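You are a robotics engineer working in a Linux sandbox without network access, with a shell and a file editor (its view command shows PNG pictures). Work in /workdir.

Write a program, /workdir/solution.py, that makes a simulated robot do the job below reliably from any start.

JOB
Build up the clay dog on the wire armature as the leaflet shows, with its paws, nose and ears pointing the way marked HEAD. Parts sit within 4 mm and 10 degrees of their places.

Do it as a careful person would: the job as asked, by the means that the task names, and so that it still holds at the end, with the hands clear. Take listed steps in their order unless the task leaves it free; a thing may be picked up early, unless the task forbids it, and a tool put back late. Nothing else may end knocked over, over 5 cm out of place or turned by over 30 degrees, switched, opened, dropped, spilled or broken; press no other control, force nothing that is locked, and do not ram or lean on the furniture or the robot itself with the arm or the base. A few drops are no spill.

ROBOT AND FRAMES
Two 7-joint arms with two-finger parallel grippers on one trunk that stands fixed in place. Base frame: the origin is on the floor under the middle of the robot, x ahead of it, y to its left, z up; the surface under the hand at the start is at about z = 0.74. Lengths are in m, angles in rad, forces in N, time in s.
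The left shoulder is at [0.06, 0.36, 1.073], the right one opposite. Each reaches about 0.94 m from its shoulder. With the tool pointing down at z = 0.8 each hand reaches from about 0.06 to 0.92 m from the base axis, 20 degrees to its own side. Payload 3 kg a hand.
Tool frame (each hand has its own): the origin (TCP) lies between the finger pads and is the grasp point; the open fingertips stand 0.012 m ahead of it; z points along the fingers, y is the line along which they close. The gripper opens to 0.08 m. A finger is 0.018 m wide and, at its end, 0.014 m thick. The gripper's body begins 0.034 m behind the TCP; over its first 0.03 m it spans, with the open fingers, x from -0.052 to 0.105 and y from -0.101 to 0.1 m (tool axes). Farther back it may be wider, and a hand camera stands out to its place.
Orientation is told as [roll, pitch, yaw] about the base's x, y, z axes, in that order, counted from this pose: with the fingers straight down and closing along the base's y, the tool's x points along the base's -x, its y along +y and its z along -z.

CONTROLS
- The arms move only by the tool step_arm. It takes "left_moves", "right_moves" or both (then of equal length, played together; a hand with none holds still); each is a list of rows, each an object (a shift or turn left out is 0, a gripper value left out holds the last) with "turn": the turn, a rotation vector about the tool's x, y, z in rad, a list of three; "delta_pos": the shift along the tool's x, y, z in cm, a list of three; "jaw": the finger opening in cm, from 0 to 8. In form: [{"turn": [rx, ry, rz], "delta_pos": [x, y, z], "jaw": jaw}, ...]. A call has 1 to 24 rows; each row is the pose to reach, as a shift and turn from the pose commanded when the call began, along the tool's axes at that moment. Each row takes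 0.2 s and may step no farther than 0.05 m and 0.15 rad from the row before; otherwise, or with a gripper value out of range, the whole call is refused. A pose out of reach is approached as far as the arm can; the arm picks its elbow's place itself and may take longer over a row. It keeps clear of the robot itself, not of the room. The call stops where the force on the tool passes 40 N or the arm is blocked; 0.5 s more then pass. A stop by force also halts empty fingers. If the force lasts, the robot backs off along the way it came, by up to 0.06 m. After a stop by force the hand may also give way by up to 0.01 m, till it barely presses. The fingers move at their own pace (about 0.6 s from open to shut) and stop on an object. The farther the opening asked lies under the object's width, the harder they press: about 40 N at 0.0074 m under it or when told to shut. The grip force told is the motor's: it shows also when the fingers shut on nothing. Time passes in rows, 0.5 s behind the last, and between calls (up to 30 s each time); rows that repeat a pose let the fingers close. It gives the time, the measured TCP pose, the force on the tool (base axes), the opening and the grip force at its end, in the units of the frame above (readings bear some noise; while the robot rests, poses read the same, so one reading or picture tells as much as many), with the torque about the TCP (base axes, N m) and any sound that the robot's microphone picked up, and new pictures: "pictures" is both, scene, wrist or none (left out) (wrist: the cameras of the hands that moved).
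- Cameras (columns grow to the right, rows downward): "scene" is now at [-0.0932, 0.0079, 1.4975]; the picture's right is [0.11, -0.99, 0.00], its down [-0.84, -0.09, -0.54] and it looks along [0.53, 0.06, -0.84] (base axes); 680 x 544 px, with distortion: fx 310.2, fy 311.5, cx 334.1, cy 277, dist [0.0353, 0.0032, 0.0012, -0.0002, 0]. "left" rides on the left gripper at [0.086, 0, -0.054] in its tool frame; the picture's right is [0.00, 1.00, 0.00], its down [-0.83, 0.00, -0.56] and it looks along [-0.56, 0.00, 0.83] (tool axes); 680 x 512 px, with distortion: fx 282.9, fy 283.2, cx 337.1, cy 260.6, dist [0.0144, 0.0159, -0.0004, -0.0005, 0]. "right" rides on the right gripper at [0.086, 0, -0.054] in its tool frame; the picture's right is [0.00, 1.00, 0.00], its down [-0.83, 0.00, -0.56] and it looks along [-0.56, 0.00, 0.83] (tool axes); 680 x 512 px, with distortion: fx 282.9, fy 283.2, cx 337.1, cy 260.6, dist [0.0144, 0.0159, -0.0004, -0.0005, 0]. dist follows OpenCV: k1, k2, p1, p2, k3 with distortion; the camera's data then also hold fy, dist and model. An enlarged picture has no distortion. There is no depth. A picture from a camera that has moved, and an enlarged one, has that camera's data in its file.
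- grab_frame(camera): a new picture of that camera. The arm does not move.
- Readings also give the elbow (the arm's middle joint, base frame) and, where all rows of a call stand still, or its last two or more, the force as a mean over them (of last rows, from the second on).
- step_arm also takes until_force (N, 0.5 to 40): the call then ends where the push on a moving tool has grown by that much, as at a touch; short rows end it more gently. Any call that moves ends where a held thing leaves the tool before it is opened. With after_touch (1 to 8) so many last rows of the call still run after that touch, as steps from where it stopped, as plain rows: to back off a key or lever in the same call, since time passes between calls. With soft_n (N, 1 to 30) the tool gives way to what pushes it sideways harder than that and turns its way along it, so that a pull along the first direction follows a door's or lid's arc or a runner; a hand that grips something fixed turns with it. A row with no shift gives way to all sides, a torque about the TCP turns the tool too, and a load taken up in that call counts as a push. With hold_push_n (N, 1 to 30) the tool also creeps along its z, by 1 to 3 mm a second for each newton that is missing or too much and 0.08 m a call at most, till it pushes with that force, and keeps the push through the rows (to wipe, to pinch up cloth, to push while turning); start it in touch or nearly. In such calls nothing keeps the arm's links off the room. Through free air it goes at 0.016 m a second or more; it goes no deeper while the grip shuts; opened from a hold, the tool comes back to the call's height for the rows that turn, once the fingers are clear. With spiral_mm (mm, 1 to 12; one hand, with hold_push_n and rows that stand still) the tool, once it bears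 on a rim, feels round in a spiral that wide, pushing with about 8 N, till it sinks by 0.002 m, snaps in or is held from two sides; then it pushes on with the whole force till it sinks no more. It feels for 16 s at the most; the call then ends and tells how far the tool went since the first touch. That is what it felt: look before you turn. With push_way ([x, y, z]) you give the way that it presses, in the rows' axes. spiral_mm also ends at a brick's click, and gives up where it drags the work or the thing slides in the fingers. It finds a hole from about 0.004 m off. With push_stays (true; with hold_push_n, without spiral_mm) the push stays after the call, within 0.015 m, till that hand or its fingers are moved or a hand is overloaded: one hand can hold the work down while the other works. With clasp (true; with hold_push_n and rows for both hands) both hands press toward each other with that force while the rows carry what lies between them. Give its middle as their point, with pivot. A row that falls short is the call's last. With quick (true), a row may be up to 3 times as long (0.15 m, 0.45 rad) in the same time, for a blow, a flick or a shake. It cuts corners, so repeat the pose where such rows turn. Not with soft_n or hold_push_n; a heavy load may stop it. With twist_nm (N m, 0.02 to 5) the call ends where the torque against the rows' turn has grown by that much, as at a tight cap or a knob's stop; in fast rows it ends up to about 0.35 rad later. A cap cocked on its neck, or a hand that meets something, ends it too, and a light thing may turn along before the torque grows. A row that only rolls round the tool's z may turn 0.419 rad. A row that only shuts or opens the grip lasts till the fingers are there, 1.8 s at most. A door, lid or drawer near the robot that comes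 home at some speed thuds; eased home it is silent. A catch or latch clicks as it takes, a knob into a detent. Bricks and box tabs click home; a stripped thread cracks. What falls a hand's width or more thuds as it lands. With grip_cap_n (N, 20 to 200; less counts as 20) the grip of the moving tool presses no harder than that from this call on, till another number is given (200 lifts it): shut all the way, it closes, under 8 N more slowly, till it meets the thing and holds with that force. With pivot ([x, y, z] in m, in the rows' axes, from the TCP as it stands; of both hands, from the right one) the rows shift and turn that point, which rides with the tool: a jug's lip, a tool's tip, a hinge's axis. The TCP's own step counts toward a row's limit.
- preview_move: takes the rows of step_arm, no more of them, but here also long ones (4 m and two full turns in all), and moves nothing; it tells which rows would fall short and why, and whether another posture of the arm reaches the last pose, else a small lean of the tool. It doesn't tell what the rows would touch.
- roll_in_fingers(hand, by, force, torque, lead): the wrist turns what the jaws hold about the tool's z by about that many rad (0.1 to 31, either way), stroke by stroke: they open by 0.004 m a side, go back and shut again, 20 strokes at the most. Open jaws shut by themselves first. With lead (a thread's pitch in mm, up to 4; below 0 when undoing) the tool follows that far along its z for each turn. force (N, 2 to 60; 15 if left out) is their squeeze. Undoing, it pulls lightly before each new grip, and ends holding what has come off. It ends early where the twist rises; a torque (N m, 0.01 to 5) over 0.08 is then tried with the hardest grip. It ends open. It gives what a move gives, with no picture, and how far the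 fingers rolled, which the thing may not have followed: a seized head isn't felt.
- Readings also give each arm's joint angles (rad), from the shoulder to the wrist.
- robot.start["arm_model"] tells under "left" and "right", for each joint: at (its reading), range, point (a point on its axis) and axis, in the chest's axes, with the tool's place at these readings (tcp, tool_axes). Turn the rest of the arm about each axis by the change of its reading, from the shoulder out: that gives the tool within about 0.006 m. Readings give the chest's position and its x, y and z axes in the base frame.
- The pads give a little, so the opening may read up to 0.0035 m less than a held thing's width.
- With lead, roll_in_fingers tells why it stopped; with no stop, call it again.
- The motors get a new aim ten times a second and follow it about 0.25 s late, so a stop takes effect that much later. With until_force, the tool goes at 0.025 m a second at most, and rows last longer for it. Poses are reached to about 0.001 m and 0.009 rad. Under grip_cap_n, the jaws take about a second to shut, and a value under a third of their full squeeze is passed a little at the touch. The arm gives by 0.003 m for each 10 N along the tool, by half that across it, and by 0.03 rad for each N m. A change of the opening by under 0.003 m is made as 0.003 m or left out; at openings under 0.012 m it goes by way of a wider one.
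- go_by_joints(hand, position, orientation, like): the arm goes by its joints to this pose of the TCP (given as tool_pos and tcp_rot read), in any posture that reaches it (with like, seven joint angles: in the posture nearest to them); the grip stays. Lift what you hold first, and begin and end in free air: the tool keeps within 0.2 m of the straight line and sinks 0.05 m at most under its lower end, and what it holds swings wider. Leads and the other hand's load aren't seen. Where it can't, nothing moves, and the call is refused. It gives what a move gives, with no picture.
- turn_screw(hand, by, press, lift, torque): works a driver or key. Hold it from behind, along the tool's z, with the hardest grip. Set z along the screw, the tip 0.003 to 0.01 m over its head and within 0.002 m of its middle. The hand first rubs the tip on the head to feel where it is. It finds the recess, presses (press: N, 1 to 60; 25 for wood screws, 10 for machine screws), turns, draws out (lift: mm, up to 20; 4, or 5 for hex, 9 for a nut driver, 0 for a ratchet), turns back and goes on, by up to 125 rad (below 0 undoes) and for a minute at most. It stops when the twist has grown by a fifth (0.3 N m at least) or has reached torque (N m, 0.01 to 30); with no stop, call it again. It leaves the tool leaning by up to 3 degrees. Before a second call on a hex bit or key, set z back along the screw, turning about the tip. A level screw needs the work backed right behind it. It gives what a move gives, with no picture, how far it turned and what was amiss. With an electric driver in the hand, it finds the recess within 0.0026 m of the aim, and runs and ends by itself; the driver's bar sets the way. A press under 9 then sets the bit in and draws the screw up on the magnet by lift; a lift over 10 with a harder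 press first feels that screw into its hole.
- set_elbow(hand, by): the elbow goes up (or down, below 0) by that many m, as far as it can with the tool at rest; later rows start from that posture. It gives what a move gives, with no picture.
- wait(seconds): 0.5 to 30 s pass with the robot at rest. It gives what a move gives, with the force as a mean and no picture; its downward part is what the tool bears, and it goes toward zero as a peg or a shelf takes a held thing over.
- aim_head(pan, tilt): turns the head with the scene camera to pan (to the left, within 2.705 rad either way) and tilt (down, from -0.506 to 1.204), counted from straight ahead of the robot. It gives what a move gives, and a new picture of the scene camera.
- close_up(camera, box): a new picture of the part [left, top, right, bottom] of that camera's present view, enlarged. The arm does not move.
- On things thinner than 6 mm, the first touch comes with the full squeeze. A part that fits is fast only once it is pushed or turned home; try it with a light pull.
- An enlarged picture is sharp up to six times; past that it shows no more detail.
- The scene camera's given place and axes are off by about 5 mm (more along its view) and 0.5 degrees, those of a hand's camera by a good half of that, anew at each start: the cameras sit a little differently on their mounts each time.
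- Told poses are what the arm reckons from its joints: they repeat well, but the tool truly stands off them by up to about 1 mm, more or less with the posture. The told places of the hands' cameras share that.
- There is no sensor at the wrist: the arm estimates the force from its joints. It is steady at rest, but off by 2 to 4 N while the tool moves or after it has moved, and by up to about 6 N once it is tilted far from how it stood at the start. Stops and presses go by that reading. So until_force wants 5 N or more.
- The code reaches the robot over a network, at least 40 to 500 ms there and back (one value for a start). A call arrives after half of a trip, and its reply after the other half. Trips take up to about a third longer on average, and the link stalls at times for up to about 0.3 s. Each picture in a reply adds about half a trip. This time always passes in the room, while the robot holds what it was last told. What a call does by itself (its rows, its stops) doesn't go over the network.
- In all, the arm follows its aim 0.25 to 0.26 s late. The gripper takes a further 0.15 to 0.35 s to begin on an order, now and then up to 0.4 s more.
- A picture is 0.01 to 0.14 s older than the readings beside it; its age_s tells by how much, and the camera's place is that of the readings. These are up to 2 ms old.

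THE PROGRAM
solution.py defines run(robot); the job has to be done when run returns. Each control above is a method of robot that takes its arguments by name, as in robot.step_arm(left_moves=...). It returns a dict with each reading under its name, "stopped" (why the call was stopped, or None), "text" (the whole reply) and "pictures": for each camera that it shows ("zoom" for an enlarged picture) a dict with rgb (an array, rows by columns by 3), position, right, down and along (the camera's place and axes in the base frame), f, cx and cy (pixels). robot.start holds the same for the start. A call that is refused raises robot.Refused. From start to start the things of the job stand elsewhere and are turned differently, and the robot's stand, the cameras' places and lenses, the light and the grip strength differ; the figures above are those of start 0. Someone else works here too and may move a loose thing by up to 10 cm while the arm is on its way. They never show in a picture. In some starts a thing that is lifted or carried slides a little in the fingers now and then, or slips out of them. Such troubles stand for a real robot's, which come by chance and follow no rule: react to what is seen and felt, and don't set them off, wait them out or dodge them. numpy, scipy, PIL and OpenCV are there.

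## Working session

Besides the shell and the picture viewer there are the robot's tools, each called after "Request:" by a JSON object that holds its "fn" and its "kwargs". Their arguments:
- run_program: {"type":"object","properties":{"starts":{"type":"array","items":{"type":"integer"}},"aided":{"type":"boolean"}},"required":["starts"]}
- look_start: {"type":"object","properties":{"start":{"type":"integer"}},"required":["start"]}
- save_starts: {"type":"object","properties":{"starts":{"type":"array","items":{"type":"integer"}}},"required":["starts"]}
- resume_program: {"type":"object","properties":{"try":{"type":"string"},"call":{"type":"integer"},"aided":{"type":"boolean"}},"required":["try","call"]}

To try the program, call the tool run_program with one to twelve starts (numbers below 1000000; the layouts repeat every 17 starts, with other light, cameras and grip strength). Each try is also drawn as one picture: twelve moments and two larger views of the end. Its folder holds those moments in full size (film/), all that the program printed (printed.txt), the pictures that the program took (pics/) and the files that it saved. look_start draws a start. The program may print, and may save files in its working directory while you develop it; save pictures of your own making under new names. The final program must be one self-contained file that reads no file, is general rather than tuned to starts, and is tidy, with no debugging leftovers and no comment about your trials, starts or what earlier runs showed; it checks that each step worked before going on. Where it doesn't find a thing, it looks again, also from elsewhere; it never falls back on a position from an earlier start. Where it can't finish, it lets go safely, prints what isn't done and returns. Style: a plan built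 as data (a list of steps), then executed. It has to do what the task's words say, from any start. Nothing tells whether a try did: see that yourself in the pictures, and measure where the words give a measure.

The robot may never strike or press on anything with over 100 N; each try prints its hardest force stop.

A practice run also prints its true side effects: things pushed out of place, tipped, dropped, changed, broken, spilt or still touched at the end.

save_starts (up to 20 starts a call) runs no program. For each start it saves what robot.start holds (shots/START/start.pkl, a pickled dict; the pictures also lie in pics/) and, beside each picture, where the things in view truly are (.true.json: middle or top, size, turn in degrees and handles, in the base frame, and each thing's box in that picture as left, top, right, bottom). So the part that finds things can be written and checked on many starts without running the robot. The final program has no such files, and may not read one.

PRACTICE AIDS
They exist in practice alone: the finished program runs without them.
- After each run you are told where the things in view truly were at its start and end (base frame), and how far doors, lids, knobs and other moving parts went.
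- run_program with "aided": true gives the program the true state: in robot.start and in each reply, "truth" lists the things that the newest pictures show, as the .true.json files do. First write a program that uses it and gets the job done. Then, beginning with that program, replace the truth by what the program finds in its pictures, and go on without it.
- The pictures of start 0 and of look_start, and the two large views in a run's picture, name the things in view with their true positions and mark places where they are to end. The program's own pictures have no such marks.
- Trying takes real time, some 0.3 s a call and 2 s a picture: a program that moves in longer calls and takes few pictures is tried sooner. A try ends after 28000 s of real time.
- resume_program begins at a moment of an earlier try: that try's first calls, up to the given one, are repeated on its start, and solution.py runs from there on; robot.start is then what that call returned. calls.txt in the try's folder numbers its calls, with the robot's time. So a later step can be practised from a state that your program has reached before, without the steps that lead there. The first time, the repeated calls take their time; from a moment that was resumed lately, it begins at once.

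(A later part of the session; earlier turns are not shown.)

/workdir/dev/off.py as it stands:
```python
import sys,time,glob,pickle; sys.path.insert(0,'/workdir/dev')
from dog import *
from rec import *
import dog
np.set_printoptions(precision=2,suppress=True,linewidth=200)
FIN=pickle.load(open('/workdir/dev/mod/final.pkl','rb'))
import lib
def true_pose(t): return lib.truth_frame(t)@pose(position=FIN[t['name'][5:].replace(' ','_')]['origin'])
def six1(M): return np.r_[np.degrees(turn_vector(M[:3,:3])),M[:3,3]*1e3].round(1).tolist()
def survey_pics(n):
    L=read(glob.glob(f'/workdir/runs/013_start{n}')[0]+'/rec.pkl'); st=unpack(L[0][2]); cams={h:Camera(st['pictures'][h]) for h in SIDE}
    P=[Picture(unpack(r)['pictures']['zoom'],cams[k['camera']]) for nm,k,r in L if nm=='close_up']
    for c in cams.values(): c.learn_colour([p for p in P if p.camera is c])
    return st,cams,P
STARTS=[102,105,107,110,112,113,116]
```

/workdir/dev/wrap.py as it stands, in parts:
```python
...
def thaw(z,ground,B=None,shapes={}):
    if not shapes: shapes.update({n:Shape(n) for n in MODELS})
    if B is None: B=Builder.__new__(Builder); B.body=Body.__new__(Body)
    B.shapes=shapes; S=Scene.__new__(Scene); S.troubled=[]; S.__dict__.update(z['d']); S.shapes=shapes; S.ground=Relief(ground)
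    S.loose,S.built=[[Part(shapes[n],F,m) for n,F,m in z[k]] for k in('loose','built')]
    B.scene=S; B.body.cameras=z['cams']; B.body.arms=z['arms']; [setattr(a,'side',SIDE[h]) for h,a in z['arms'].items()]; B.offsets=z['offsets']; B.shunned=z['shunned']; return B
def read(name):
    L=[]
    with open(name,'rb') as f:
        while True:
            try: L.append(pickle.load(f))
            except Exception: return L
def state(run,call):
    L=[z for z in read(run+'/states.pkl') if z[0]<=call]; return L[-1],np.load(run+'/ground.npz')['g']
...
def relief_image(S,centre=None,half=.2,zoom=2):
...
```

```bash
cd /workdir/runs/028_start264; grep -E "move|PRINT|STOP|glance|measure|grasp" log.txt | cut -c1-200 | sed -n '1,200p' | grep -B5 -A1 "PRINT"; cat /workdir/dev/rp.py; cat /workdir/dev/o10.py
```

```text
365 640s c97 glance front paw [-0.6, -0.7, 1.2, 0.6, 0.8, -3.2] 0.95
375 657s c97 measure front paw [0.5, -0.8, -2.2, 1.0, -0.1, 1.8] 0.87
437 761s c105 move hind paw seat 4.8 r w25 | (0.341 -0.243) up  0 tilt+45 roll +0 az  31 c0.0 drop0 | (0.565 -0.018) up  0 tilt+45 roll +0 az  -0 c0.0 drop0
446 785s c105 grasp 25.0 23.9 [-0.2, -0.1, -0.3, -0.3, 0.0, -0.5]
449 788s c105 glance hind paw [0.5, 0.9, -5.3, -0.8, -0.1, -6.7] 0.81
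476 834s c106 PRINT Trying again, as the hind paw has shifted in the fingers.
508 887s c113 move hind paw seat 5.9 r w25 | (0.456 -0.261) up  0 tilt+45 roll -0 az  77 c0.0 drop0 | (0.536 -0.018) up  0 tilt+45 roll +0 az 180 c0.0 drop0
--
878 1577s c159 glance upper foreleg [-1.0, 1.5, 0.8, 0.1, -0.7, -0.1] 0.76
881 1581s c159 glance upper foreleg [-1.1, 1.5, 1.6, -0.1, -0.7, -0.1] 0.68
891 1597s c160 measure upper foreleg [0.7, -0.1, -1.3, -1.1, 0.3, 0.4] 0.97
952 1695s c169 move thigh stage 15.3 r w37 | (0.409 -0.342) up 87 tilt-29 roll +9 az 122 c2.2 drop0 | (0.415 -0.450) up  0 tilt+60 roll+15 az  99 c0.7 drop0
959 1716s c169 grasp 36.9 33.1 [0.4, 0.0, -0.1, -1.5, -0.3, -4.3]
963 1723s c169 PRINT Trying again, as the fingers missed the thigh.
995 1771s c196 move thigh stage 5.4 r w52 | (0.404 -0.344) up 86 tilt+24 roll -2 az  44 c0.0 drop0 | (0.467 -0.469) up 86 tilt+24 roll -2 az  -1 c0.0 drop0
--
1058 1924s c221 glance thigh [1.4, -2.0, 1.3, 1.4, 0.0, -1.1] 0.95
1061 1928s c221 glance thigh [1.7, -2.0, 1.3, 1.4, 0.1, -0.6] 0.96
1065 1936s c221   STOP step_arm stopped in row 9 (right hand): the force on the tool changed by as much as was asked; the commanded pose now l 
1101 1994s c225 move thigh stage 24.3 r w37 | (0.446 -0.466) up 86 tilt-29 roll+10 az 132 c0.0 drop0 | (0.460 -0.489) up  0 tilt+60 roll+15 az 109 c0.0 drop0
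1108 2010s c225 grasp 37.3 31.4 [0.1, 0.4, 0.0, -0.9, 0.1, -6.0]
1112 2017s c225 PRINT Trying again, as the fingers missed the thigh.
1144 2067s c232 move thigh stage 8.9 r w38 | (0.436 -0.471) up 79 tilt+49 roll +1 az -42 c0.0 drop0 | (0.628 -0.476) up  0 tilt-30 roll-15 az -54 c0.0 drop0
--
1206 2205s c258 glance thigh [-0.8, -0.0, 1.4, -0.7, -1.5, -1.0] 0.95
1246 2273s c262 move thigh stage 21.3 r w38 | (0.443 -0.508) up 85 tilt+40 roll -0 az  59 c0.0 drop0 | (0.452 -0.486) up  0 tilt-45 roll +0 az  58 c0.0 drop0
1253 2291s c262 grasp 38.4 36.5 [-0.0, -0.1, -0.1, 0.1, -0.3, -0.2]
1256 2293s c262 glance thigh [-0.7, -0.3, -2.0, -0.7, -0.5, -1.5] 0.97
1257 2294s c262   STOP step_arm stopped in row 1 (right hand): the held thing left the tool; the commanded pose is now the measured one 
1261 2301s c262 PRINT Trying again, as the right hand did not get there: stopped in row 1 (right hand): the held thing left the tool; the commanded pose is now the measured one.
1293 2350s c267 move thigh stage 9.1 r w39 | (0.434 -0.522) up 82 tilt+49 roll -8 az  93 c0.0 drop0 | (0.405 -0.459) up  0 tilt-30 roll+15 az  99 c0.0 drop0
--
1436 2606s c278 measure thigh [-0.0, 0.0, 0.3, 0.7, 0.7, -1.3] 0.84
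1481 2679s c283 move rump seat 1.2 r w48 | (0.590 -0.321) up  1 tilt -0 roll +0 az 118 c0.0 drop0 | (0.550 -0.018) up  0 tilt +0 roll +0 az  75 c0.0 drop0
1488 2695s c283 grasp 48.4 48.4 [-0.2, 0.2, -0.2, 0.5, -0.0, 0.1]
1491 2697s c283 glance rump [-0.9, 0.0, 0.4, -0.5, 0.4, -0.4] 0.61
1492 2699s c283   STOP step_arm stopped in row 4 (right hand): the held thing left the tool; the commanded pose is now the measured one THUD
1516 2738s c283 PRINT Trying again, as the rump slipped.
1532 2762s c286 move rump seat 1.2 r w48 | (0.590 -0.323) up  1 tilt -1 roll +0 az 124 c0.0 drop0 | (0.550 -0.018) up  0 tilt +0 roll +0 az  75 c0.0 drop0
--
1957 3475s c312 move head seat 1.9 l w36 | (0.582 0.453) up 16 tilt -0 roll -2 az -51 c0.0 drop0 | (0.551 0.125) up  0 tilt+15 roll +0 az  83 c0.0 drop0
1965 3493s c313 grasp 36.2 35.0 [0.2, 0.1, 0.2, 0.3, -0.3, 0.4]
1968 3495s c313 glance head [-2.6, 0.5, 0.4, -0.1, 0.5, 0.3] 0.91
1969 3498s c313   STOP step_arm stopped in row 9 (left hand): the held thing left the tool; the commanded pose is now the measured one THUD
1970 3499s c313   STOP wait None THUD
1993 3537s c313 PRINT Trying again, as the head slipped.
2378 4039s c336 PRINT Stopped, as the head was not found. Not done: head, ear.
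"""replay helpers"""
from i1 import *
class Run:
    def __init__(s,run):
        s.dir=run if '/' in run else sorted(glob.glob('/workdir/runs/*_start'+run))[-1]; s.L,s.F=run_pics(s.dir)
    def at(s,call):
        (c,name,z),g=wrap.state(s.dir,call); B=wrap.thaw(z,g); s.B=B; s.cams=z['cams']; s.n=c; s.step=[p for p in PLAN if p.part==name][0]
        def look(targets,radius,count,relief=None,**o):
            k=sum(len(B.body.viewpoints(t,count,relief,**o)) for t in targets); idx=[i for i in s.F if i>s.n][:k]; s.n=idx[-1]; s.last=[s.pic(i) for i in idx]; s.idx=idx; return s.last
        B.body.look=look; return B
    def pic(s,i): return picture(s.L,s.F,i,s.cams)
    def truth(s,i,name):
        return [t for t in s.L[i][2].get('truth') or [] if t['name']=='clay '+name]
    def tool(s,i,h):
        b=Body.__new__(Body); b.reading=s.L[i][2]; return b.tool(h)
def sheet(P,parts=(),name='a',cols=3,w=440,blind=False):
    ims=[]
    for p in P:
        im=p.rgb.copy()
        if blind: im[p.blind]=im[p.blind]*.6+[0,0,100]
        for q in parts:
            try:
                for u in q.shape.outline(p,p.holder@q.frame,.002)[1]: cv2.circle(im,tuple(u.round().astype(int)),1,(0,255,255),-1)
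            except Exception: pass
        ims.append(cv2.resize(im,(w,w*3//4),interpolation=cv2.INTER_AREA))
    ims+=[ims[0]*0]*(-len(ims)%cols); cv2.imwrite(f'/workdir/v/{name}.png',np.vstack([np.hstack(ims[i:i+cols]) for i in range(0,len(ims),cols)])[...,::-1])
def show(S,name=None): print([(p.shape.name,(p.centre*1e3).round().astype(int).tolist(),round(float(p.match),2)) for p in S.loose if name in(None,p.shape.name)])
import wrap,glob,re,numpy as np
for d in sorted(glob.glob('/workdir/runs/01[5-9]_start*')+glob.glob('/workdir/runs/02*_start*')):
    try: L=wrap.read(d+'/rec.pkl'); log=open(d+'/log.txt').read().split('\n')
    except Exception: continue
    moves=[(int(l.split()[0]),l) for l in log if ' move ' in l]
    last=None
    for i,(n,kw,r) in enumerate(L):
        if isinstance(r,str) or 'time_s' not in r: continue
        if n=='step_arm' and 'grip_cap_n' in kw:
            h='left' if 'left_moves' in kw else 'right'
            last=(i,h,r['time_s'],np.array(r[h+'_tool_pos'])) if kw[h+'_moves'][0]['jaw']==0 else None
        if last and i>last[0]+1 and (r.get('stopped') and 'left the tool' in r['stopped'] or r[last[1]+'_grip_width']<.004):
            m=[l for c,l in moves if c<i][-1]; p=np.array(r[last[1]+'_tool_pos'])
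            print(d[-12:],i,'+%d calls %.0fs'%(i-last[0],r['time_s']-last[2]),n,'z%.2f'%p[2],'d%.2f'%np.linalg.norm(p-last[3]),m.split('move ')[1].split('|')[0],m.split('|')[1][16:22]); last=None
```

```bash
cd /workdir/dev; export OMP_NUM_THREADS=1 OPENBLAS_NUM_THREADS=1; python3 o10.py; cat > q2.py <<'E'
import wrap,numpy as np
np.set_printoptions(precision=3,suppress=True,linewidth=200)
L=wrap.read('/workdir/runs/028_start264/rec.pkl')
for i in range(1962,1975):
    n,kw,r=L[i]
    rows=kw.get('left_moves')
    print(i,n,len(rows) if rows else '',r.get('time_s'),r.get('left_tool_pos'),r.get('left_grip_width'),r.get('left_grip_force'),r.get('stopped'))
    if i in(1969,1970): print(r['text'][:700]); print([np.round(x['delta_pos'],1).tolist() for x in rows or []])
E
python3 q2.py
```

```text
015_start119 1436 +11 calls 20s go_by_joints z1.17 d0.63 neck seat 6.1 l w37  p 95 t
015_start119 1619 +11 calls 21s go_by_joints z1.17 d0.42 neck stage 6.5 l w38  up 95 
015_start122 479 +8 calls 15s go_by_joints z1.17 d0.38 hind paw seat 5.3 r w25  up  0 
015_start124 1026 +2 calls 2s step_arm z0.81 d0.02 thigh stage 10.9 l w16  up179 
015_start127 948 +28 calls 45s step_arm z0.95 d0.22 breast seat 3.4 l w49  p  0 t
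016_start136 830 +2 calls 2s step_arm z0.80 d0.03 rump seat 1.6 r w56  up  1 
016_start147 1046 +19 calls 33s step_arm z0.96 d0.22 breast seat 4.7 l w47  p  0 t
018_start185 282 +3 calls 4s step_arm z0.94 d0.16 front paw stage 1.0 l w16  p  0 t
022_start140 751 +4 calls 7s go_by_joints z1.19 d0.43 thigh stage 8.4 l w40  up 79 
022_start171 712 +3 calls 4s step_arm z1.00 d0.21 thigh stage 10.9 l w41  up  0 
022_start171 812 +19 calls 32s go_by_joints z1.17 d0.69 thigh stage 13.0 l w39  up 79 
022_start171 1032 +3 calls 3s step_arm z0.79 d0.04 upper foreleg stage 2.4 l w51  p 86 t
022_start175 1217 +19 calls 39s go_by_joints z1.17 d0.45 upper foreleg stage 13.9 r w24  up 85 
022_start182 731 +2 calls 2s step_arm z0.79 d0.02 thigh stage 12.0 l w28  p 86 t
025_start171 630 +3 calls 4s step_arm z0.90 d0.14 back strip stage 3.4 l w27  up  1 
025_start172 200 +2 calls 2s step_arm z0.78 d0.02 upper foreleg stage 15.6 l w30  p 86 t
025_start172 229 +2 calls 2s step_arm z0.79 d0.03 upper foreleg stage 15.5 l w30  p 86 t
026_start221 795 +2 calls 2s step_arm z0.83 d0.03 thigh seat 2.7 l w24  up  0 
026_start221 1242 +3 calls 4s step_arm z0.92 d0.15 ribcage stage 6.8 r w61  up 66 
026_start222 1147 +3 calls 4s step_arm z0.92 d0.14 breast seat 4.3 l w63  p  0 t
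026_start223 628 +2 calls 2s step_arm z0.78 d0.02 upper foreleg stage 15.5 l w30  p 86 t
026_start229 1224 +2 calls 2s step_arm z0.80 d0.03 head stage 10.6 l w41  p 94 t
026_start230 1183 +2 calls 2s step_arm z0.79 d0.03 thigh stage 14.1 r w38  up 86 
027_start246 369 +3 calls 4s step_arm z1.00 d0.20 hind paw seat 4.8 r w25  up  0 
027_start246 511 +17 calls 31s go_by_joints z1.17 d0.50 hind paw seat 8.0 r w25  up 90 
027_start246 645 +3 calls 4s step_arm z0.96 d0.20 hind paw stage 7.6 r w25  up 90 
027_start246 823 +3 calls 4s step_arm z0.80 d0.04 hind paw stage 7.5 r w26  up 91 
027_start246 1663 +2 calls 3s step_arm z0.81 d0.03 ribcage seat 1.6 l w48  up  2 
027_start249 787 +13 calls 21s go_by_joints z1.17 d0.44 thigh stage 26.7 r w51  up 86 
028_start255 1095 +5 calls 5s step_arm z0.95 d0.19 ribcage stage 10.1 r w60  up113 
028_start264 1257 +5 calls 4s step_arm z0.79 d0.03 thigh stage 21.3 r w38  up 85 
028_start264 1492 +5 calls 6s step_arm z0.95 d0.17 rump seat 1.2 r w48  up  1 
028_start264 1969 +5 calls 6s step_arm z1.12 d0.36 head seat 1.9 l w36  p 16 t
1962 step_arm 3 3488.6 [0.5815, 0.4548, 0.7815] 0.0487 0.1 None
1963 step_arm 4 3490.2 [0.5813, 0.4546, 0.7662] 0.0487 0.0 None
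1964 step_arm 1 3491.8 [0.5813, 0.4545, 0.7664] 0.035 24.2 None
1965 wait  3493.0 [0.5813, 0.4545, 0.7664] 0.035 24.1 None
1966 step_arm 3 3494.2 [0.581, 0.4543, 0.7963] 0.035 23.9 None
1967 wait  3495.3 [0.5812, 0.4543, 0.7968] 0.035 24.2 None
1968 close_up  None None None None None
1969 step_arm 11 3498.1 [0.5798, 0.454, 1.1245] 0.0172 0.2 stopped in row 9 (left hand): the held thing left the tool; the commanded pose is now the measured one
time_s: 3498.1
left_tool_pos: [0.5798, 0.454, 1.1245]
left_tcp_rot: [-0.035, -0.009, -0.89]
left_wrist_force: [-0.5, 1.0, -3.1]
left_wrist_torque: [-0.19, 0.2, 0.12]
left_grip_width: 0.0172
left_grip_force: 0.2
left_joint angles: [-0.18, -0.077, -0.007, 2.014, 0.024, 1.23, -1.086]
left_elbow: [0.1169, 0.371, 1.3939]
right_tool_pos: [0.3602, -0.5895, 1.1898]
right_tcp_rot: [0.002, 0.0, 0.002]
right_wrist_force: [0.8, 0.4, -0.8]
right_wrist_torque: [-0.05, -0.02, -0.05]
right_grip_width: 0.0451
right_grip_force: 0.1
right_joint angles: [-0.49, -0.579, -0.126, 2.321, -0.07, 1.398, -0.586]
right_elbow: [-0.0371, -0.32, 1.382]
left joints allow a turn about the tool's z of: [2.443, -3.142]
chest 
[[-0.0, -0.2, -3.8], [-0.0, -0.3, -7.6], [-0.1, -0.5, -11.4], [-0.1, -0.6, -15.1], [-0.1, -0.8, -18.9], [-0.1, -0.9, -22.7], [-0.1, -1.1, -26.5], [-0.2, -1.2, -30.3], [-0.2, -1.3, -33.3], [-0.2, -1.5, -36.3], [-0.2, -1.6, -39.3]]
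1970 wait  3499.2 [0.5797, 0.4538, 1.1248] 0.0 4.9 None
time_s: 3499.2
left_tool_pos: [0.5797, 0.4538, 1.1248]
left_tcp_rot: [-0.035, -0.009, -0.89]
left_wrist_force: [-1.3, 0.7, -1.9]
left_mean force: [-1.3, 0.75, -1.99]
left_wrist_torque: [-0.17, 0.2, 0.08]
left_grip_width: 0.0
left_grip_force: 4.9
left_joint angles: [-0.18, -0.079, -0.005, 2.016, 0.024, 1.23, -1.086]
left_elbow: [0.1169, 0.371, 1.3939]
right_tool_pos: [0.3601, -0.5896, 1.1898]
right_tcp_rot: [0.002, 0.0, 0.002]
right_wrist_force: [0.7, 0.4, -0.8]
right_mean force: [0.71, 0.4, -0.78]
right_wrist_torque: [-0.06, -0.03, -0.05]
right_grip_width: 0.0451
right_grip_force: 0.1
right_joint angles: [-0.49, -0.579, -0.126, 2.321, -0.07, 1.398, -0.586]
right_elbow: [-0.0371, -0.32, 1.382
[]
1971 step_arm 1 3500.5 [0.5797, 0.4538, 1.1248] 0.0526 0.1 None
1972 wait  3501.6 [0.5797, 0.4538, 1.1248] 0.0526 0.1 None
1973 step_arm 4 3503.1 [0.5795, 0.4536, 1.1549] 0.0526 0.0 None
1974 step_arm 2 3504.1 [0.5795, 0.4537, 1.1902] 0.0526 0.1 None
```

```bash
cd /workdir/dev; export OMP_NUM_THREADS=1 OPENBLAS_NUM_THREADS=1; cat > q3.py <<'E'
import wrap,glob,re,numpy as np,cv2
for d in sorted(glob.glob('/workdir/runs/01[5-9]_start*')+glob.glob('/workdir/runs/02*_start*')):
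    try: L=wrap.read(d+'/rec.pkl'); log=open(d+'/log.txt').read().split('\n')
    except Exception: continue
    moves=[(int(l.split()[0]),l) for l in log if ' move ' in l]
    last=None
    try: edge=wrap.read(d+'/states.pkl')[0][2]['d']['edge']
    except Exception: edge=None
    for i,(n,kw,r) in enumerate(L):
        if isinstance(r,str) or 'time_s' not in r: continue
        if n=='step_arm' and 'grip_cap_n' in kw:
            h='left' if 'left_moves' in kw else 'right'
            last=(i,h,r['time_s'],np.array(r[h+'_tool_pos'])) if kw[h+'_moves'][0]['jaw']==0 else None
        if last and i>last[0]+1 and (r.get('stopped') and 'left the tool' in r['stopped'] or r[last[1]+'_grip_width']<.004):
            m=[l for c,l in moves if c<i][-1]; p=np.array(r[last[1]+'_tool_pos']); name=re.search(r'move (.*?) (seat|stage)',m)[1]
            nx=[l for c,l in moves if c>i and 'move '+name in l]
            q=np.array(re.search(r'\| \((\S+) (\S+)\)',nx[0]).groups(),float) if nx else None
            room=cv2.pointPolygonTest(edge,(float(p[0]),float(p[1])),True) if edge is not None else -1
            if p[2]>.85: print(d[-12:],name,n,'at',p.round(2),'room %.2f'%room,'->',q,'d %.2f'%np.linalg.norm(q-p[:2]) if nx else 'LOST')
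            last=None
E
python3 q3.py
python3 - <<'E'
import sys; sys.path.insert(0,'/workdir/dev')
import wrap,glob,numpy as np,cv2
ims=[]
for d in sorted(glob.glob('/workdir/runs/028_start*')):
    z,g=wrap.state(d,400); B=wrap.thaw(z[2],g); e=B.scene.edge[:,0]; print(d[-3:],e.min(0),e.max(0))
    im=wrap.relief_image(B.scene,zoom=.35); ims.append(im)
cv2.imwrite('/workdir/v/a.png',np.vstack([np.hstack(ims[i:i+3]+[ims[0]*0]*(3-len(ims[i:i+3]))) for i in (0,3,6)]))
E
```

```text
015_start119 neck go_by_joints at [ 0.4 -0.   1.2] room 0.16 -> [ 0.4 -0. ] d 0.04
015_start119 neck go_by_joints at [0.4 0.  1.2] room 0.16 -> None LOST
015_start122 hind paw go_by_joints at [ 0.4 -0.   1.2] room 0.12 -> [ 0.4 -0.2] d 0.20
015_start127 breast step_arm at [0.5 0.1 0.9] room 0.23 -> None LOST
016_start147 breast step_arm at [0.7 0.1 1. ] room 0.23 -> None LOST
018_start185 front paw step_arm at [0.7 0.2 0.9] room 0.20 -> [0.7 0.3] d 0.05
022_start140 thigh go_by_joints at [ 0.4 -0.1  1.2] room -1.00 -> [ 0.5 -0.3] d 0.25
022_start171 thigh step_arm at [ 0.7 -0.2  1. ] room -1.00 -> [ 0.7 -0.2] d 0.02
022_start171 thigh go_by_joints at [0.5 0.3 1.2] room -1.00 -> [ 0.4 -0.4] d 0.70
022_start175 upper foreleg go_by_joints at [ 0.5 -0.3  1.2] room -1.00 -> None LOST
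025_start171 back strip step_arm at [ 0.7 -0.1  0.9] room 0.27 -> None LOST
026_start221 ribcage step_arm at [ 0.4 -0.1  0.9] room 0.13 -> [0.4 0. ] d 0.12
026_start222 breast step_arm at [0.6 0.1 0.9] room 0.31 -> [0.6 0.1] d 0.03
027_start246 hind paw step_arm at [ 0.4 -0.2  1. ] room 0.14 -> [ 0.4 -0.2] d 0.01
027_start246 hind paw go_by_joints at [ 0.5 -0.2  1.2] room 0.23 -> [ 0.6 -0.3] d 0.13
027_start246 hind paw step_arm at [ 0.7 -0.3  1. ] room 0.28 -> [ 0.8 -0.3] d 0.12
027_start249 thigh go_by_joints at [ 0.5 -0.3  1.2] room 0.09 -> None LOST
028_start255 ribcage step_arm at [ 0.4 -0.1  0.9] room 0.11 -> [ 0.4 -0.2] d 0.07
028_start264 rump step_arm at [ 0.6 -0.3  0.9] room 0.27 -> [ 0.6 -0.3] d 0.01
028_start264 head step_arm at [0.6 0.5 1.1] room 0.17 -> None LOST
255 [ 0.3 -0.6] [0.9 0.6]
256 [ 0.3 -0.6] [1.  0.6]
257 [ 0.3 -0.6] [1.  0.6]
258 [ 0.3 -0.6] [1.  0.6]
262 [ 0.2 -0.5] [0.9 0.6]
264 [ 0.3 -0.6] [1.  0.6]
266 [ 0.4 -0.6] [1.  0.6]
270 [ 0.3 -0.6] [1.  0.6]
```

View /workdir/runs/028_start264/film.png

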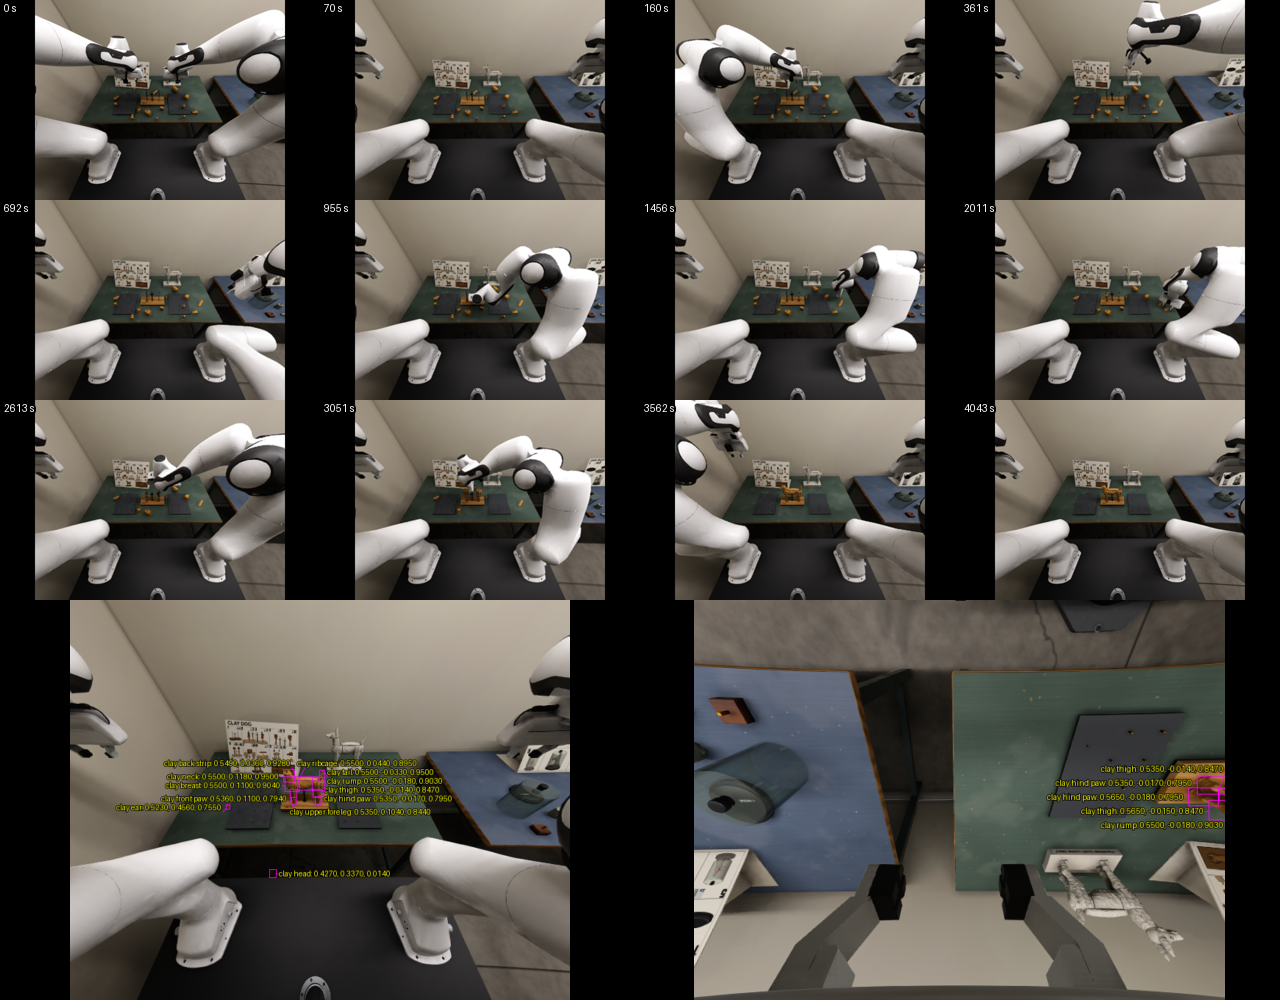

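```bash
cd /workdir/dev; export OMP_NUM_THREADS=1 OPENBLAS_NUM_THREADS=1; cat i1.py; cat > q4.py <<'E'
import wrap,glob,re,numpy as np,collections
from dog import *
np.set_printoptions(precision=2,suppress=True,linewidth=200)
pk=collections.Counter()
for d in sorted(glob.glob('/workdir/runs/02[6-8]_start*')):
    log=open(d+'/log.txt').read().split('\n'); cur=None
    for l in log+[' move end']:
        if ' move ' in l:
            if cur and cur[1]: pk[cur[0],len(cur[1])]+=1
            if cur and len(cur[1])>1: print(d[-3:],cur[0],cur[1][:4])
            m=re.search(r'move (.*?) seat',l); cur=[m[1],[]] if m else None
        elif ' peck ' in l and cur: cur[1].append(l.split('peck')[1])
print(sorted(pk.items()))
E
python3 q4.py; grep -E "move|glance|measure|peck|down|hover|inspect" ../runs/028_start258/log.txt | cut -c1-190 | head -70
```

```text
from off import *
import wrap,re
from PIL import Image
def run_pics(run):
    L=wrap.read(run+'/rec.pkl'); files=sorted(glob.glob(run+'/pics/*_zoom.png'),key=lambda f:int(f.split('/')[-1].split('_')[0]))
    idx=[i for i,(nm,k,r) in enumerate(L) if nm=='close_up']; assert len(idx)==len(files),(len(idx),len(files))
    return L,dict(zip(idx,files))
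def picture(L,F,i,cams):
    nm,k,r=L[i]; s=dict(r['pictures']['zoom']); s['rgb']=np.array(Image.open(F[i]).convert('RGB')); return Picture(s,cams[k['camera']])
def inspections(run):
    L,F=run_pics(run); out=[]
    for line in open(run+'/log.txt'):
        m=re.match(r'(\d+) \S+ \S+ inspect (.*?) (\[.*\]) (\S+)',line)
        if m:
            n=int(m[1]); (c,name,z),g=wrap.state(run,n-1); B=wrap.thaw(z,g); idx=[i for i in F if i<=n][-5:]
            P=[picture(L,F,i,z['cams']) for i in idx]
            mid=np.linalg.lstsq(np.vstack([np.eye(3)-np.outer(w,w) for w in ways(P)]),np.concatenate([(np.eye(3)-np.outer(w,w))@p.eye for w,p in zip(ways(P),P)]),rcond=None)[0]
            T=[t for i in idx for t in (L[i][2].get('truth') or []) if t['name']=='clay '+m[2]]
            yield n,m[2],eval(m[3]),B,P,T,mid
def ways(P): return [unit(p.frame[:3,:3]@np.r_[(p.size/2-p.centre)/p.focal,1]) for p in P]
if __name__=='__main__':
  for n,name,res,B,P,T,mid in inspections(sys.argv[1]):
    S=B.scene; shape=S.shapes[name]; step=[s for s in PLAN if s.part==name][0]
    seat=min(B.seats(step),key=lambda s:np.linalg.norm(apply(s,shape.centre)-mid))
    t=min(T,key=lambda t:np.linalg.norm(np.array(t['centre'])-mid)) if T else None
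    for p in P: S.mark_blind(p,apply(seat,shape.centre))
    s=''
    for oc in (True,False):
        q=best_fit(shape,P,seat@pose(turn_z(np.radians([0,-15,15,-35,35]))),reaches=(0.003,0.002,0.0015,0.001,0.001),spread=(0.02,0.02,0.2,0.0015,0.0015,0.0015),on_clay=oc)
        s+=' %s %.2f'%(six1(inverse(seat)@q.frame),q.match)
    print(n,name,'true',t and (t['yaw']+90,t['tilt']),s,flush=True)
222 rump [' -0.9 [1.5, 0.5, 2.1]', ' -0.6 [1.4, 0.4, 1.4]', ' -1.0 [1.2, -0.2, 1.3]', ' -0.9 [2.1, -0.2, 0.8]']
222 breast [' -0.2 [-0.6, -1.8, 0.1]', ' -2.4 [-1.2, -1.8, -0.3]', ' -0.3 [-2.4, -0.5, -1.7]', ' -0.5 [0.0, -1.8, -1.2]']
222 ribcage [' 2.0 [0.2, -0.2, -1.1]', ' 0.4 [-1.8, -1.0, 0.4]', ' 0.1 [-0.1, -1.5, -0.5]', ' 9.2 [0.9, -1.8, -1.1]']
222 neck [' 3.1 [0.7, -0.7, 0.4]', ' 1.1 [0.7, -1.4, 0.5]', ' 2.0 [0.9, -0.7, 1.3]', ' 9.1 [-0.1, -1.5, 0.3]']
224 hind paw [' -2.5 [-1.9, -0.6, -2.6]', ' -2.4 [-2.0, -0.7, -3.4]', ' -2.5 [-0.9, 1.8, -4.2]', ' -2.3 [-1.5, 0.1, -3.3]']
239 ribcage [' -1.5 [-1.9, 0.8, 0.0]', ' -1.5 [-2.6, 1.0, 0.7]', ' -1.6 [-1.6, 1.4, 1.1]', ' -1.5 [-1.4, 2.1, 1.1]']
240 tail [' 2.6 [0.2, -0.4, 1.5]', ' 0.5 [0.5, -0.6, 0.4]', ' 0.2 [0.7, 0.5, 1.3]', ' 0.9 [1.0, -0.4, 2.0]']
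246 tail [' 1.6 [1.8, -2.1, 1.2]', ' 0.1 [1.1, -0.7, 1.5]', ' 0.6 [2.4, -1.8, 2.5]', ' 9.5 [1.0, 1.1, 2.0]']
246 neck [' -0.9 [1.4, 2.8, -0.1]', ' -1.8 [0.0, 2.0, 0.1]', ' -0.4 [-0.8, 3.2, -1.5]', ' -0.0 [-0.4, 3.0, -2.7]']
253 rump [' -1.0 [0.2, 1.7, 0.6]', ' -0.6 [-0.8, 0.0, 1.7]', ' -0.8 [-1.0, -1.2, 1.3]', ' -0.7 [0.2, -0.5, 1.6]']
253 ribcage [' -1.4 [0.7, -0.2, 0.6]', ' -1.6 [0.8, 0.6, -0.3]', ' -1.7 [-0.8, -0.1, 1.1]', ' -1.7 [1.3, -0.8, 0.1]']
253 tail [' -3.2 [-2.1, 0.8, 0.5]', ' -3.4 [-0.5, 0.4, 1.5]', ' 9.1 [1.8, 0.8, 1.1]']
258 ribcage [' 1.6 [-2.5, -2.1, -0.5]', ' 0.6 [-4.0, -1.2, -0.3]', ' 1.5 [-2.7, -1.7, 0.6]', ' 9.1 [-1.3, -3.6, -0.5]']
262 ribcage [' 1.8 [0.3, -0.3, -2.9]', ' 0.8 [-0.8, -0.9, -0.4]', ' 1.0 [0.7, -1.9, -2.7]', ' 8.2 [1.3, -2.9, -3.2]']
262 neck [' 2.8 [0.6, 1.4, -0.6]', ' 0.9 [-0.9, 2.0, -0.6]', ' 2.0 [-0.4, 2.7, -3.7]', ' 8.8 [-0.6, 0.7, 0.5]']
264 back strip [' 1.6 [-0.1, -0.4, 0.2]', ' 0.4 [-0.7, -0.1, 0.0]', ' 0.2 [-0.7, 1.3, 0.0]', ' 0.4 [0.7, 1.4, 0.2]']
[(('back strip', 1), 23), (('back strip', 6), 1), (('breast', 1), 25), (('breast', 8), 1), (('ear', 1), 46), (('front paw', 1), 56), (('head', 1), 23), (('hind paw', 1), 56), (('hind paw', 7), 1), (('neck', 1), 21), (('neck', 4), 2), (('neck', 10), 1), (('ribcage', 1), 20), (('ribcage', 4), 3), (('ribcage', 5), 2), (('rump', 1), 24), (('rump', 8), 2), (('tail', 1), 21), (('tail', 3), 1), (('tail', 4), 1), (('tail', 5), 1), (('thigh', 1), 53), (('upper foreleg', 1), 55)]
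223 349s c71 move front paw seat 4.3 l w17 | (0.365 -0.002) up  0 tilt+45 roll -0 az-104 c0.0 drop0 | (0.564 0.005) up  0 tilt+45 roll +0 az  -0 c0.8 drop1
233 375s c71 glance front paw [-0.4, -0.5, -2.8, 1.2, -0.8, 0.3] 0.97
236 379s c71 glance front paw [0.6, -0.6, -3.2, 1.0, -0.7, -2.9] 0.97
246 396s c72 measure front paw [-0.6, 0.1, 2.1, -0.0, -0.7, 2.6] 0.89
250 407s c72  hover [0.1, -0.2, -0.4, -0.3, 0.7, 0.3]
251 409s c72  peck 9.3 [-3.6, -3.3, -0.3]
253 416s c72  down 6 [0.1, -0.1, -0.2, 0.3, -0.5, -0.7]
276 449s c72 inspect front paw [0.2, -0.1, 5.9, 0.7, 0.1, -0.2] 0.68
309 500s c75 inspect front paw [-0.1, -0.1, -2.7, 0.3, 0.3, -0.1] 0.69
325 522s c78 move front paw seat 5.6 r w16 | (0.386 -0.081) up  0 tilt+45 roll +0 az -70 c0.0 drop0 | (0.535 0.005) up  0 tilt+45 roll +0 az 142 c0.2 drop1
336 544s c78 glance front paw [-0.5, -0.7, 0.7, 0.2, -0.2, -0.5] 0.94
339 547s c78 glance front paw [-1.1, -1.4, 3.0, 0.0, -1.1, -0.7] 0.8
349 562s c78 measure front paw [0.2, 0.1, 0.1, 0.4, -0.1, -0.2] 0.91
353 572s c78  hover [-0.2, -0.1, 0.2, -0.3, -0.0, 0.1]
354 574s c78  peck 8.9 [-0.1, 0.5, 2.0]
356 580s c78  down 0 [0.1, -0.1, -0.2, 0.3, 0.0, -0.5]
379 613s c79 inspect front paw [-0.1, -0.1, 1.0, 1.0, 0.2, 0.1] 0.73
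411 660s c94 move hind paw seat 7.2 l w16 | (0.437 -0.174) up  0 tilt+30 roll -0 az 158 c0.0 drop0 | (0.535 -0.118) up  0 tilt+30 roll +0 az -90 c2.6 drop2
421 691s c94 glance hind paw [-1.5, 0.9, 0.3, -0.0, -0.6, 2.7] 0.8
424 694s c94 glance hind paw [-1.5, 0.9, 0.7, 0.2, -0.5, 2.6] 0.8
434 710s c95 measure hind paw [-0.0, -1.7, -0.9, 0.6, -0.7, -2.1] 0.92
438 720s c95  hover [0.0, 0.0, -0.0, 0.1, -0.9, -0.1]
439 722s c95  peck 9.1 [-1.6, -2.1, 1.3]
441 728s c95  down 2 [-0.0, 0.0, -0.0, 0.2, 0.1, -0.6]
464 764s c95 inspect hind paw [0.0, -0.2, 2.1, 0.3, -0.4, -0.2] 0.73
480 789s c107 move hind paw stage 1.9 l w16 | (0.363 -0.313) up  0 tilt -0 roll -0 az-119 c0.0 drop0 | (0.399 0.085) up  0 tilt +0 roll +0 az -29 c0.0 drop0
490 816s c107 glance hind paw [1.4, -0.5, -4.2, 0.7, 1.1, 1.0] 0.85
493 820s c107 glance hind paw [1.5, -1.1, -4.4, 0.9, 0.9, 1.2] 0.83
496 827s c107  hover [-0.4, -0.3, -0.3, -0.5, 0.1, -0.3]
497 829s c107  peck -1.4 [-1.4, 1.8, 6.1]
517 859s c108 move hind paw seat 4.9 r w25 | (0.400 0.088) up  0 tilt+45 roll +0 az  62 c0.0 drop0 | (0.564 -0.118) up  0 tilt+45 roll +0 az  -8 c0.0 drop0
527 877s c109 glance hind paw [-0.6, 2.2, -1.4, -0.6, 0.1, -1.1] 0.79
530 880s c109 glance hind paw [-0.9, 2.6, -1.2, -0.6, -0.2, -1.1] 0.78
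540 896s c109 measure hind paw [1.2, -2.6, 2.4, 0.5, 1.3, 0.7] 0.8
544 907s c109  hover [-0.1, -0.1, 0.2, -0.1, -0.3, 0.4]
545 909s c109  peck 8.5 [2.2, -1.3, 0.3]
547 916s c109  down 0 [-0.2, 0.3, 0.3, 0.5, 0.0, -0.7]
570 949s c110 inspect hind paw [-0.1, -0.2, -1.8, 0.4, 0.4, -0.1] 0.72
602 998s c119 move upper foreleg seat 3.7 r w31 | (0.394 0.347) up  0 tilt-15 roll -0 az 128 c0.0 drop0 | (0.564 0.005) up  0 tilt-15 roll +0 az-173 c1.2 drop5
613 1024s c119 glance upper foreleg [0.8, -0.7, 0.0, -0.3, -0.8, 0.2] 0.97
616 1028s c119 glance upper foreleg [-0.1, -1.1, -0.1, -0.3, -1.0, -0.3] 0.98
626 1045s c120 measure upper foreleg [-0.1, -0.6, 0.8, 1.6, -0.7, 1.1] 0.96
630 1057s c120  hover [0.0, 0.0, -0.2, 0.8, 0.2, 0.2]
631 1058s c120  peck 9.5 [1.2, -0.4, 0.7]
632 1062s c120  down 6 [0.2, -0.0, 0.3, -0.1, 0.2, -0.2]
655 1092s c120 inspect upper foreleg [-0.2, -0.3, 0.3, -0.1, 0.1, 0.3] 0.81
671 1114s c122 move upper foreleg seat 3.8 r w31 | (0.436 -0.121) up  0 tilt+15 roll -0 az 107 c0.0 drop0 | (0.535 0.005) up  0 tilt+15 roll +0 az 180 c1.3 drop5
681 1133s c123 glance upper foreleg [0.8, -1.6, 0.4, -0.2, -0.2, 0.9] 0.96
684 1137s c123 glance upper foreleg [0.8, -1.7, 0.8, -0.1, 0.1, 1.0] 0.97
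694 1153s c123 measure upper foreleg [-0.8, -0.2, -0.1, 1.2, -0.2, -1.3] 0.86
698 1164s c123  hover [-0.1, -0.3, -0.1, 0.3, 0.9, 0.9]
699 1166s c123  peck 8.4 [-1.7, 0.1, 2.0]
700 1170s c123  down 5 [-0.1, 0.2, 0.1, -0.3, -0.4, 0.4]
723 1202s c124 inspect upper foreleg [-0.1, -0.1, -1.0, 0.5, 0.4, 0.6] 0.86
755 1246s c130 move thigh seat 3.0 r w24 | (0.725 -0.096) up  1 tilt +0 roll +1 az 156 c0.0 drop0 | (0.564 -0.118) up  0 tilt +0 roll +0 az  75 c1.2 drop5
766 1270s c130 glance thigh [-1.5, -0.9, -1.6, 0.4, 0.6, 0.8] 0.8
769 1274s c130 glance thigh [-1.6, -1.1, -1.5, 0.4, 0.5, 0.7] 0.96
779 1290s c130 measure thigh [1.1, 0.9, 1.2, -0.4, -0.7, -0.9] 0.95
783 1300s c130  hover [-0.0, 0.3, -0.2, 0.2, 0.4, 0.3]
784 1302s c130  peck 8.9 [1.2, 0.7, 0.7]
785 1305s c130  down 4 [0.3, 0.0, 0.3, 0.1, -0.6, -0.1]
808 1339s c131 inspect thigh [0.4, -0.0, -1.0, -0.3, -0.2, 0.2] 0.75
824 1363s c133 move thigh seat 5.6 r w41 | (0.444 -0.406) up  0 tilt+15 roll -0 az -22 c0.0 drop0 | (0.535 -0.118) up  0 tilt+15 roll +0 az 180 c0.0 drop0
834 1380s c133 glance thigh [0.1, 0.6, -0.5, -0.8, 0.0, 1.1] 0.95
837 1384s c133 glance thigh [-0.1, 0.5, -0.1, -1.1, 0.6, 0.9] 0.9
847 1400s c134 measure thigh [0.3, 0.6, 0.8, 0.4, 0.6, -0.8] 0.82
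851 1408s c134  hover [0.3, -0.1, 0.4, 0.5, -0.5, -0.6]
852 1409s c134  peck 9.2 [-0.8, 0.2, 1.4]
853 1413s c134  down 0 [0.0, -0.2, -0.4, 0.2, 0.3, -0.8]
876 1444s c135 inspect thigh [0.3, -0.2, -0.2, -0.2, 0.5, 0.1] 0.74
```

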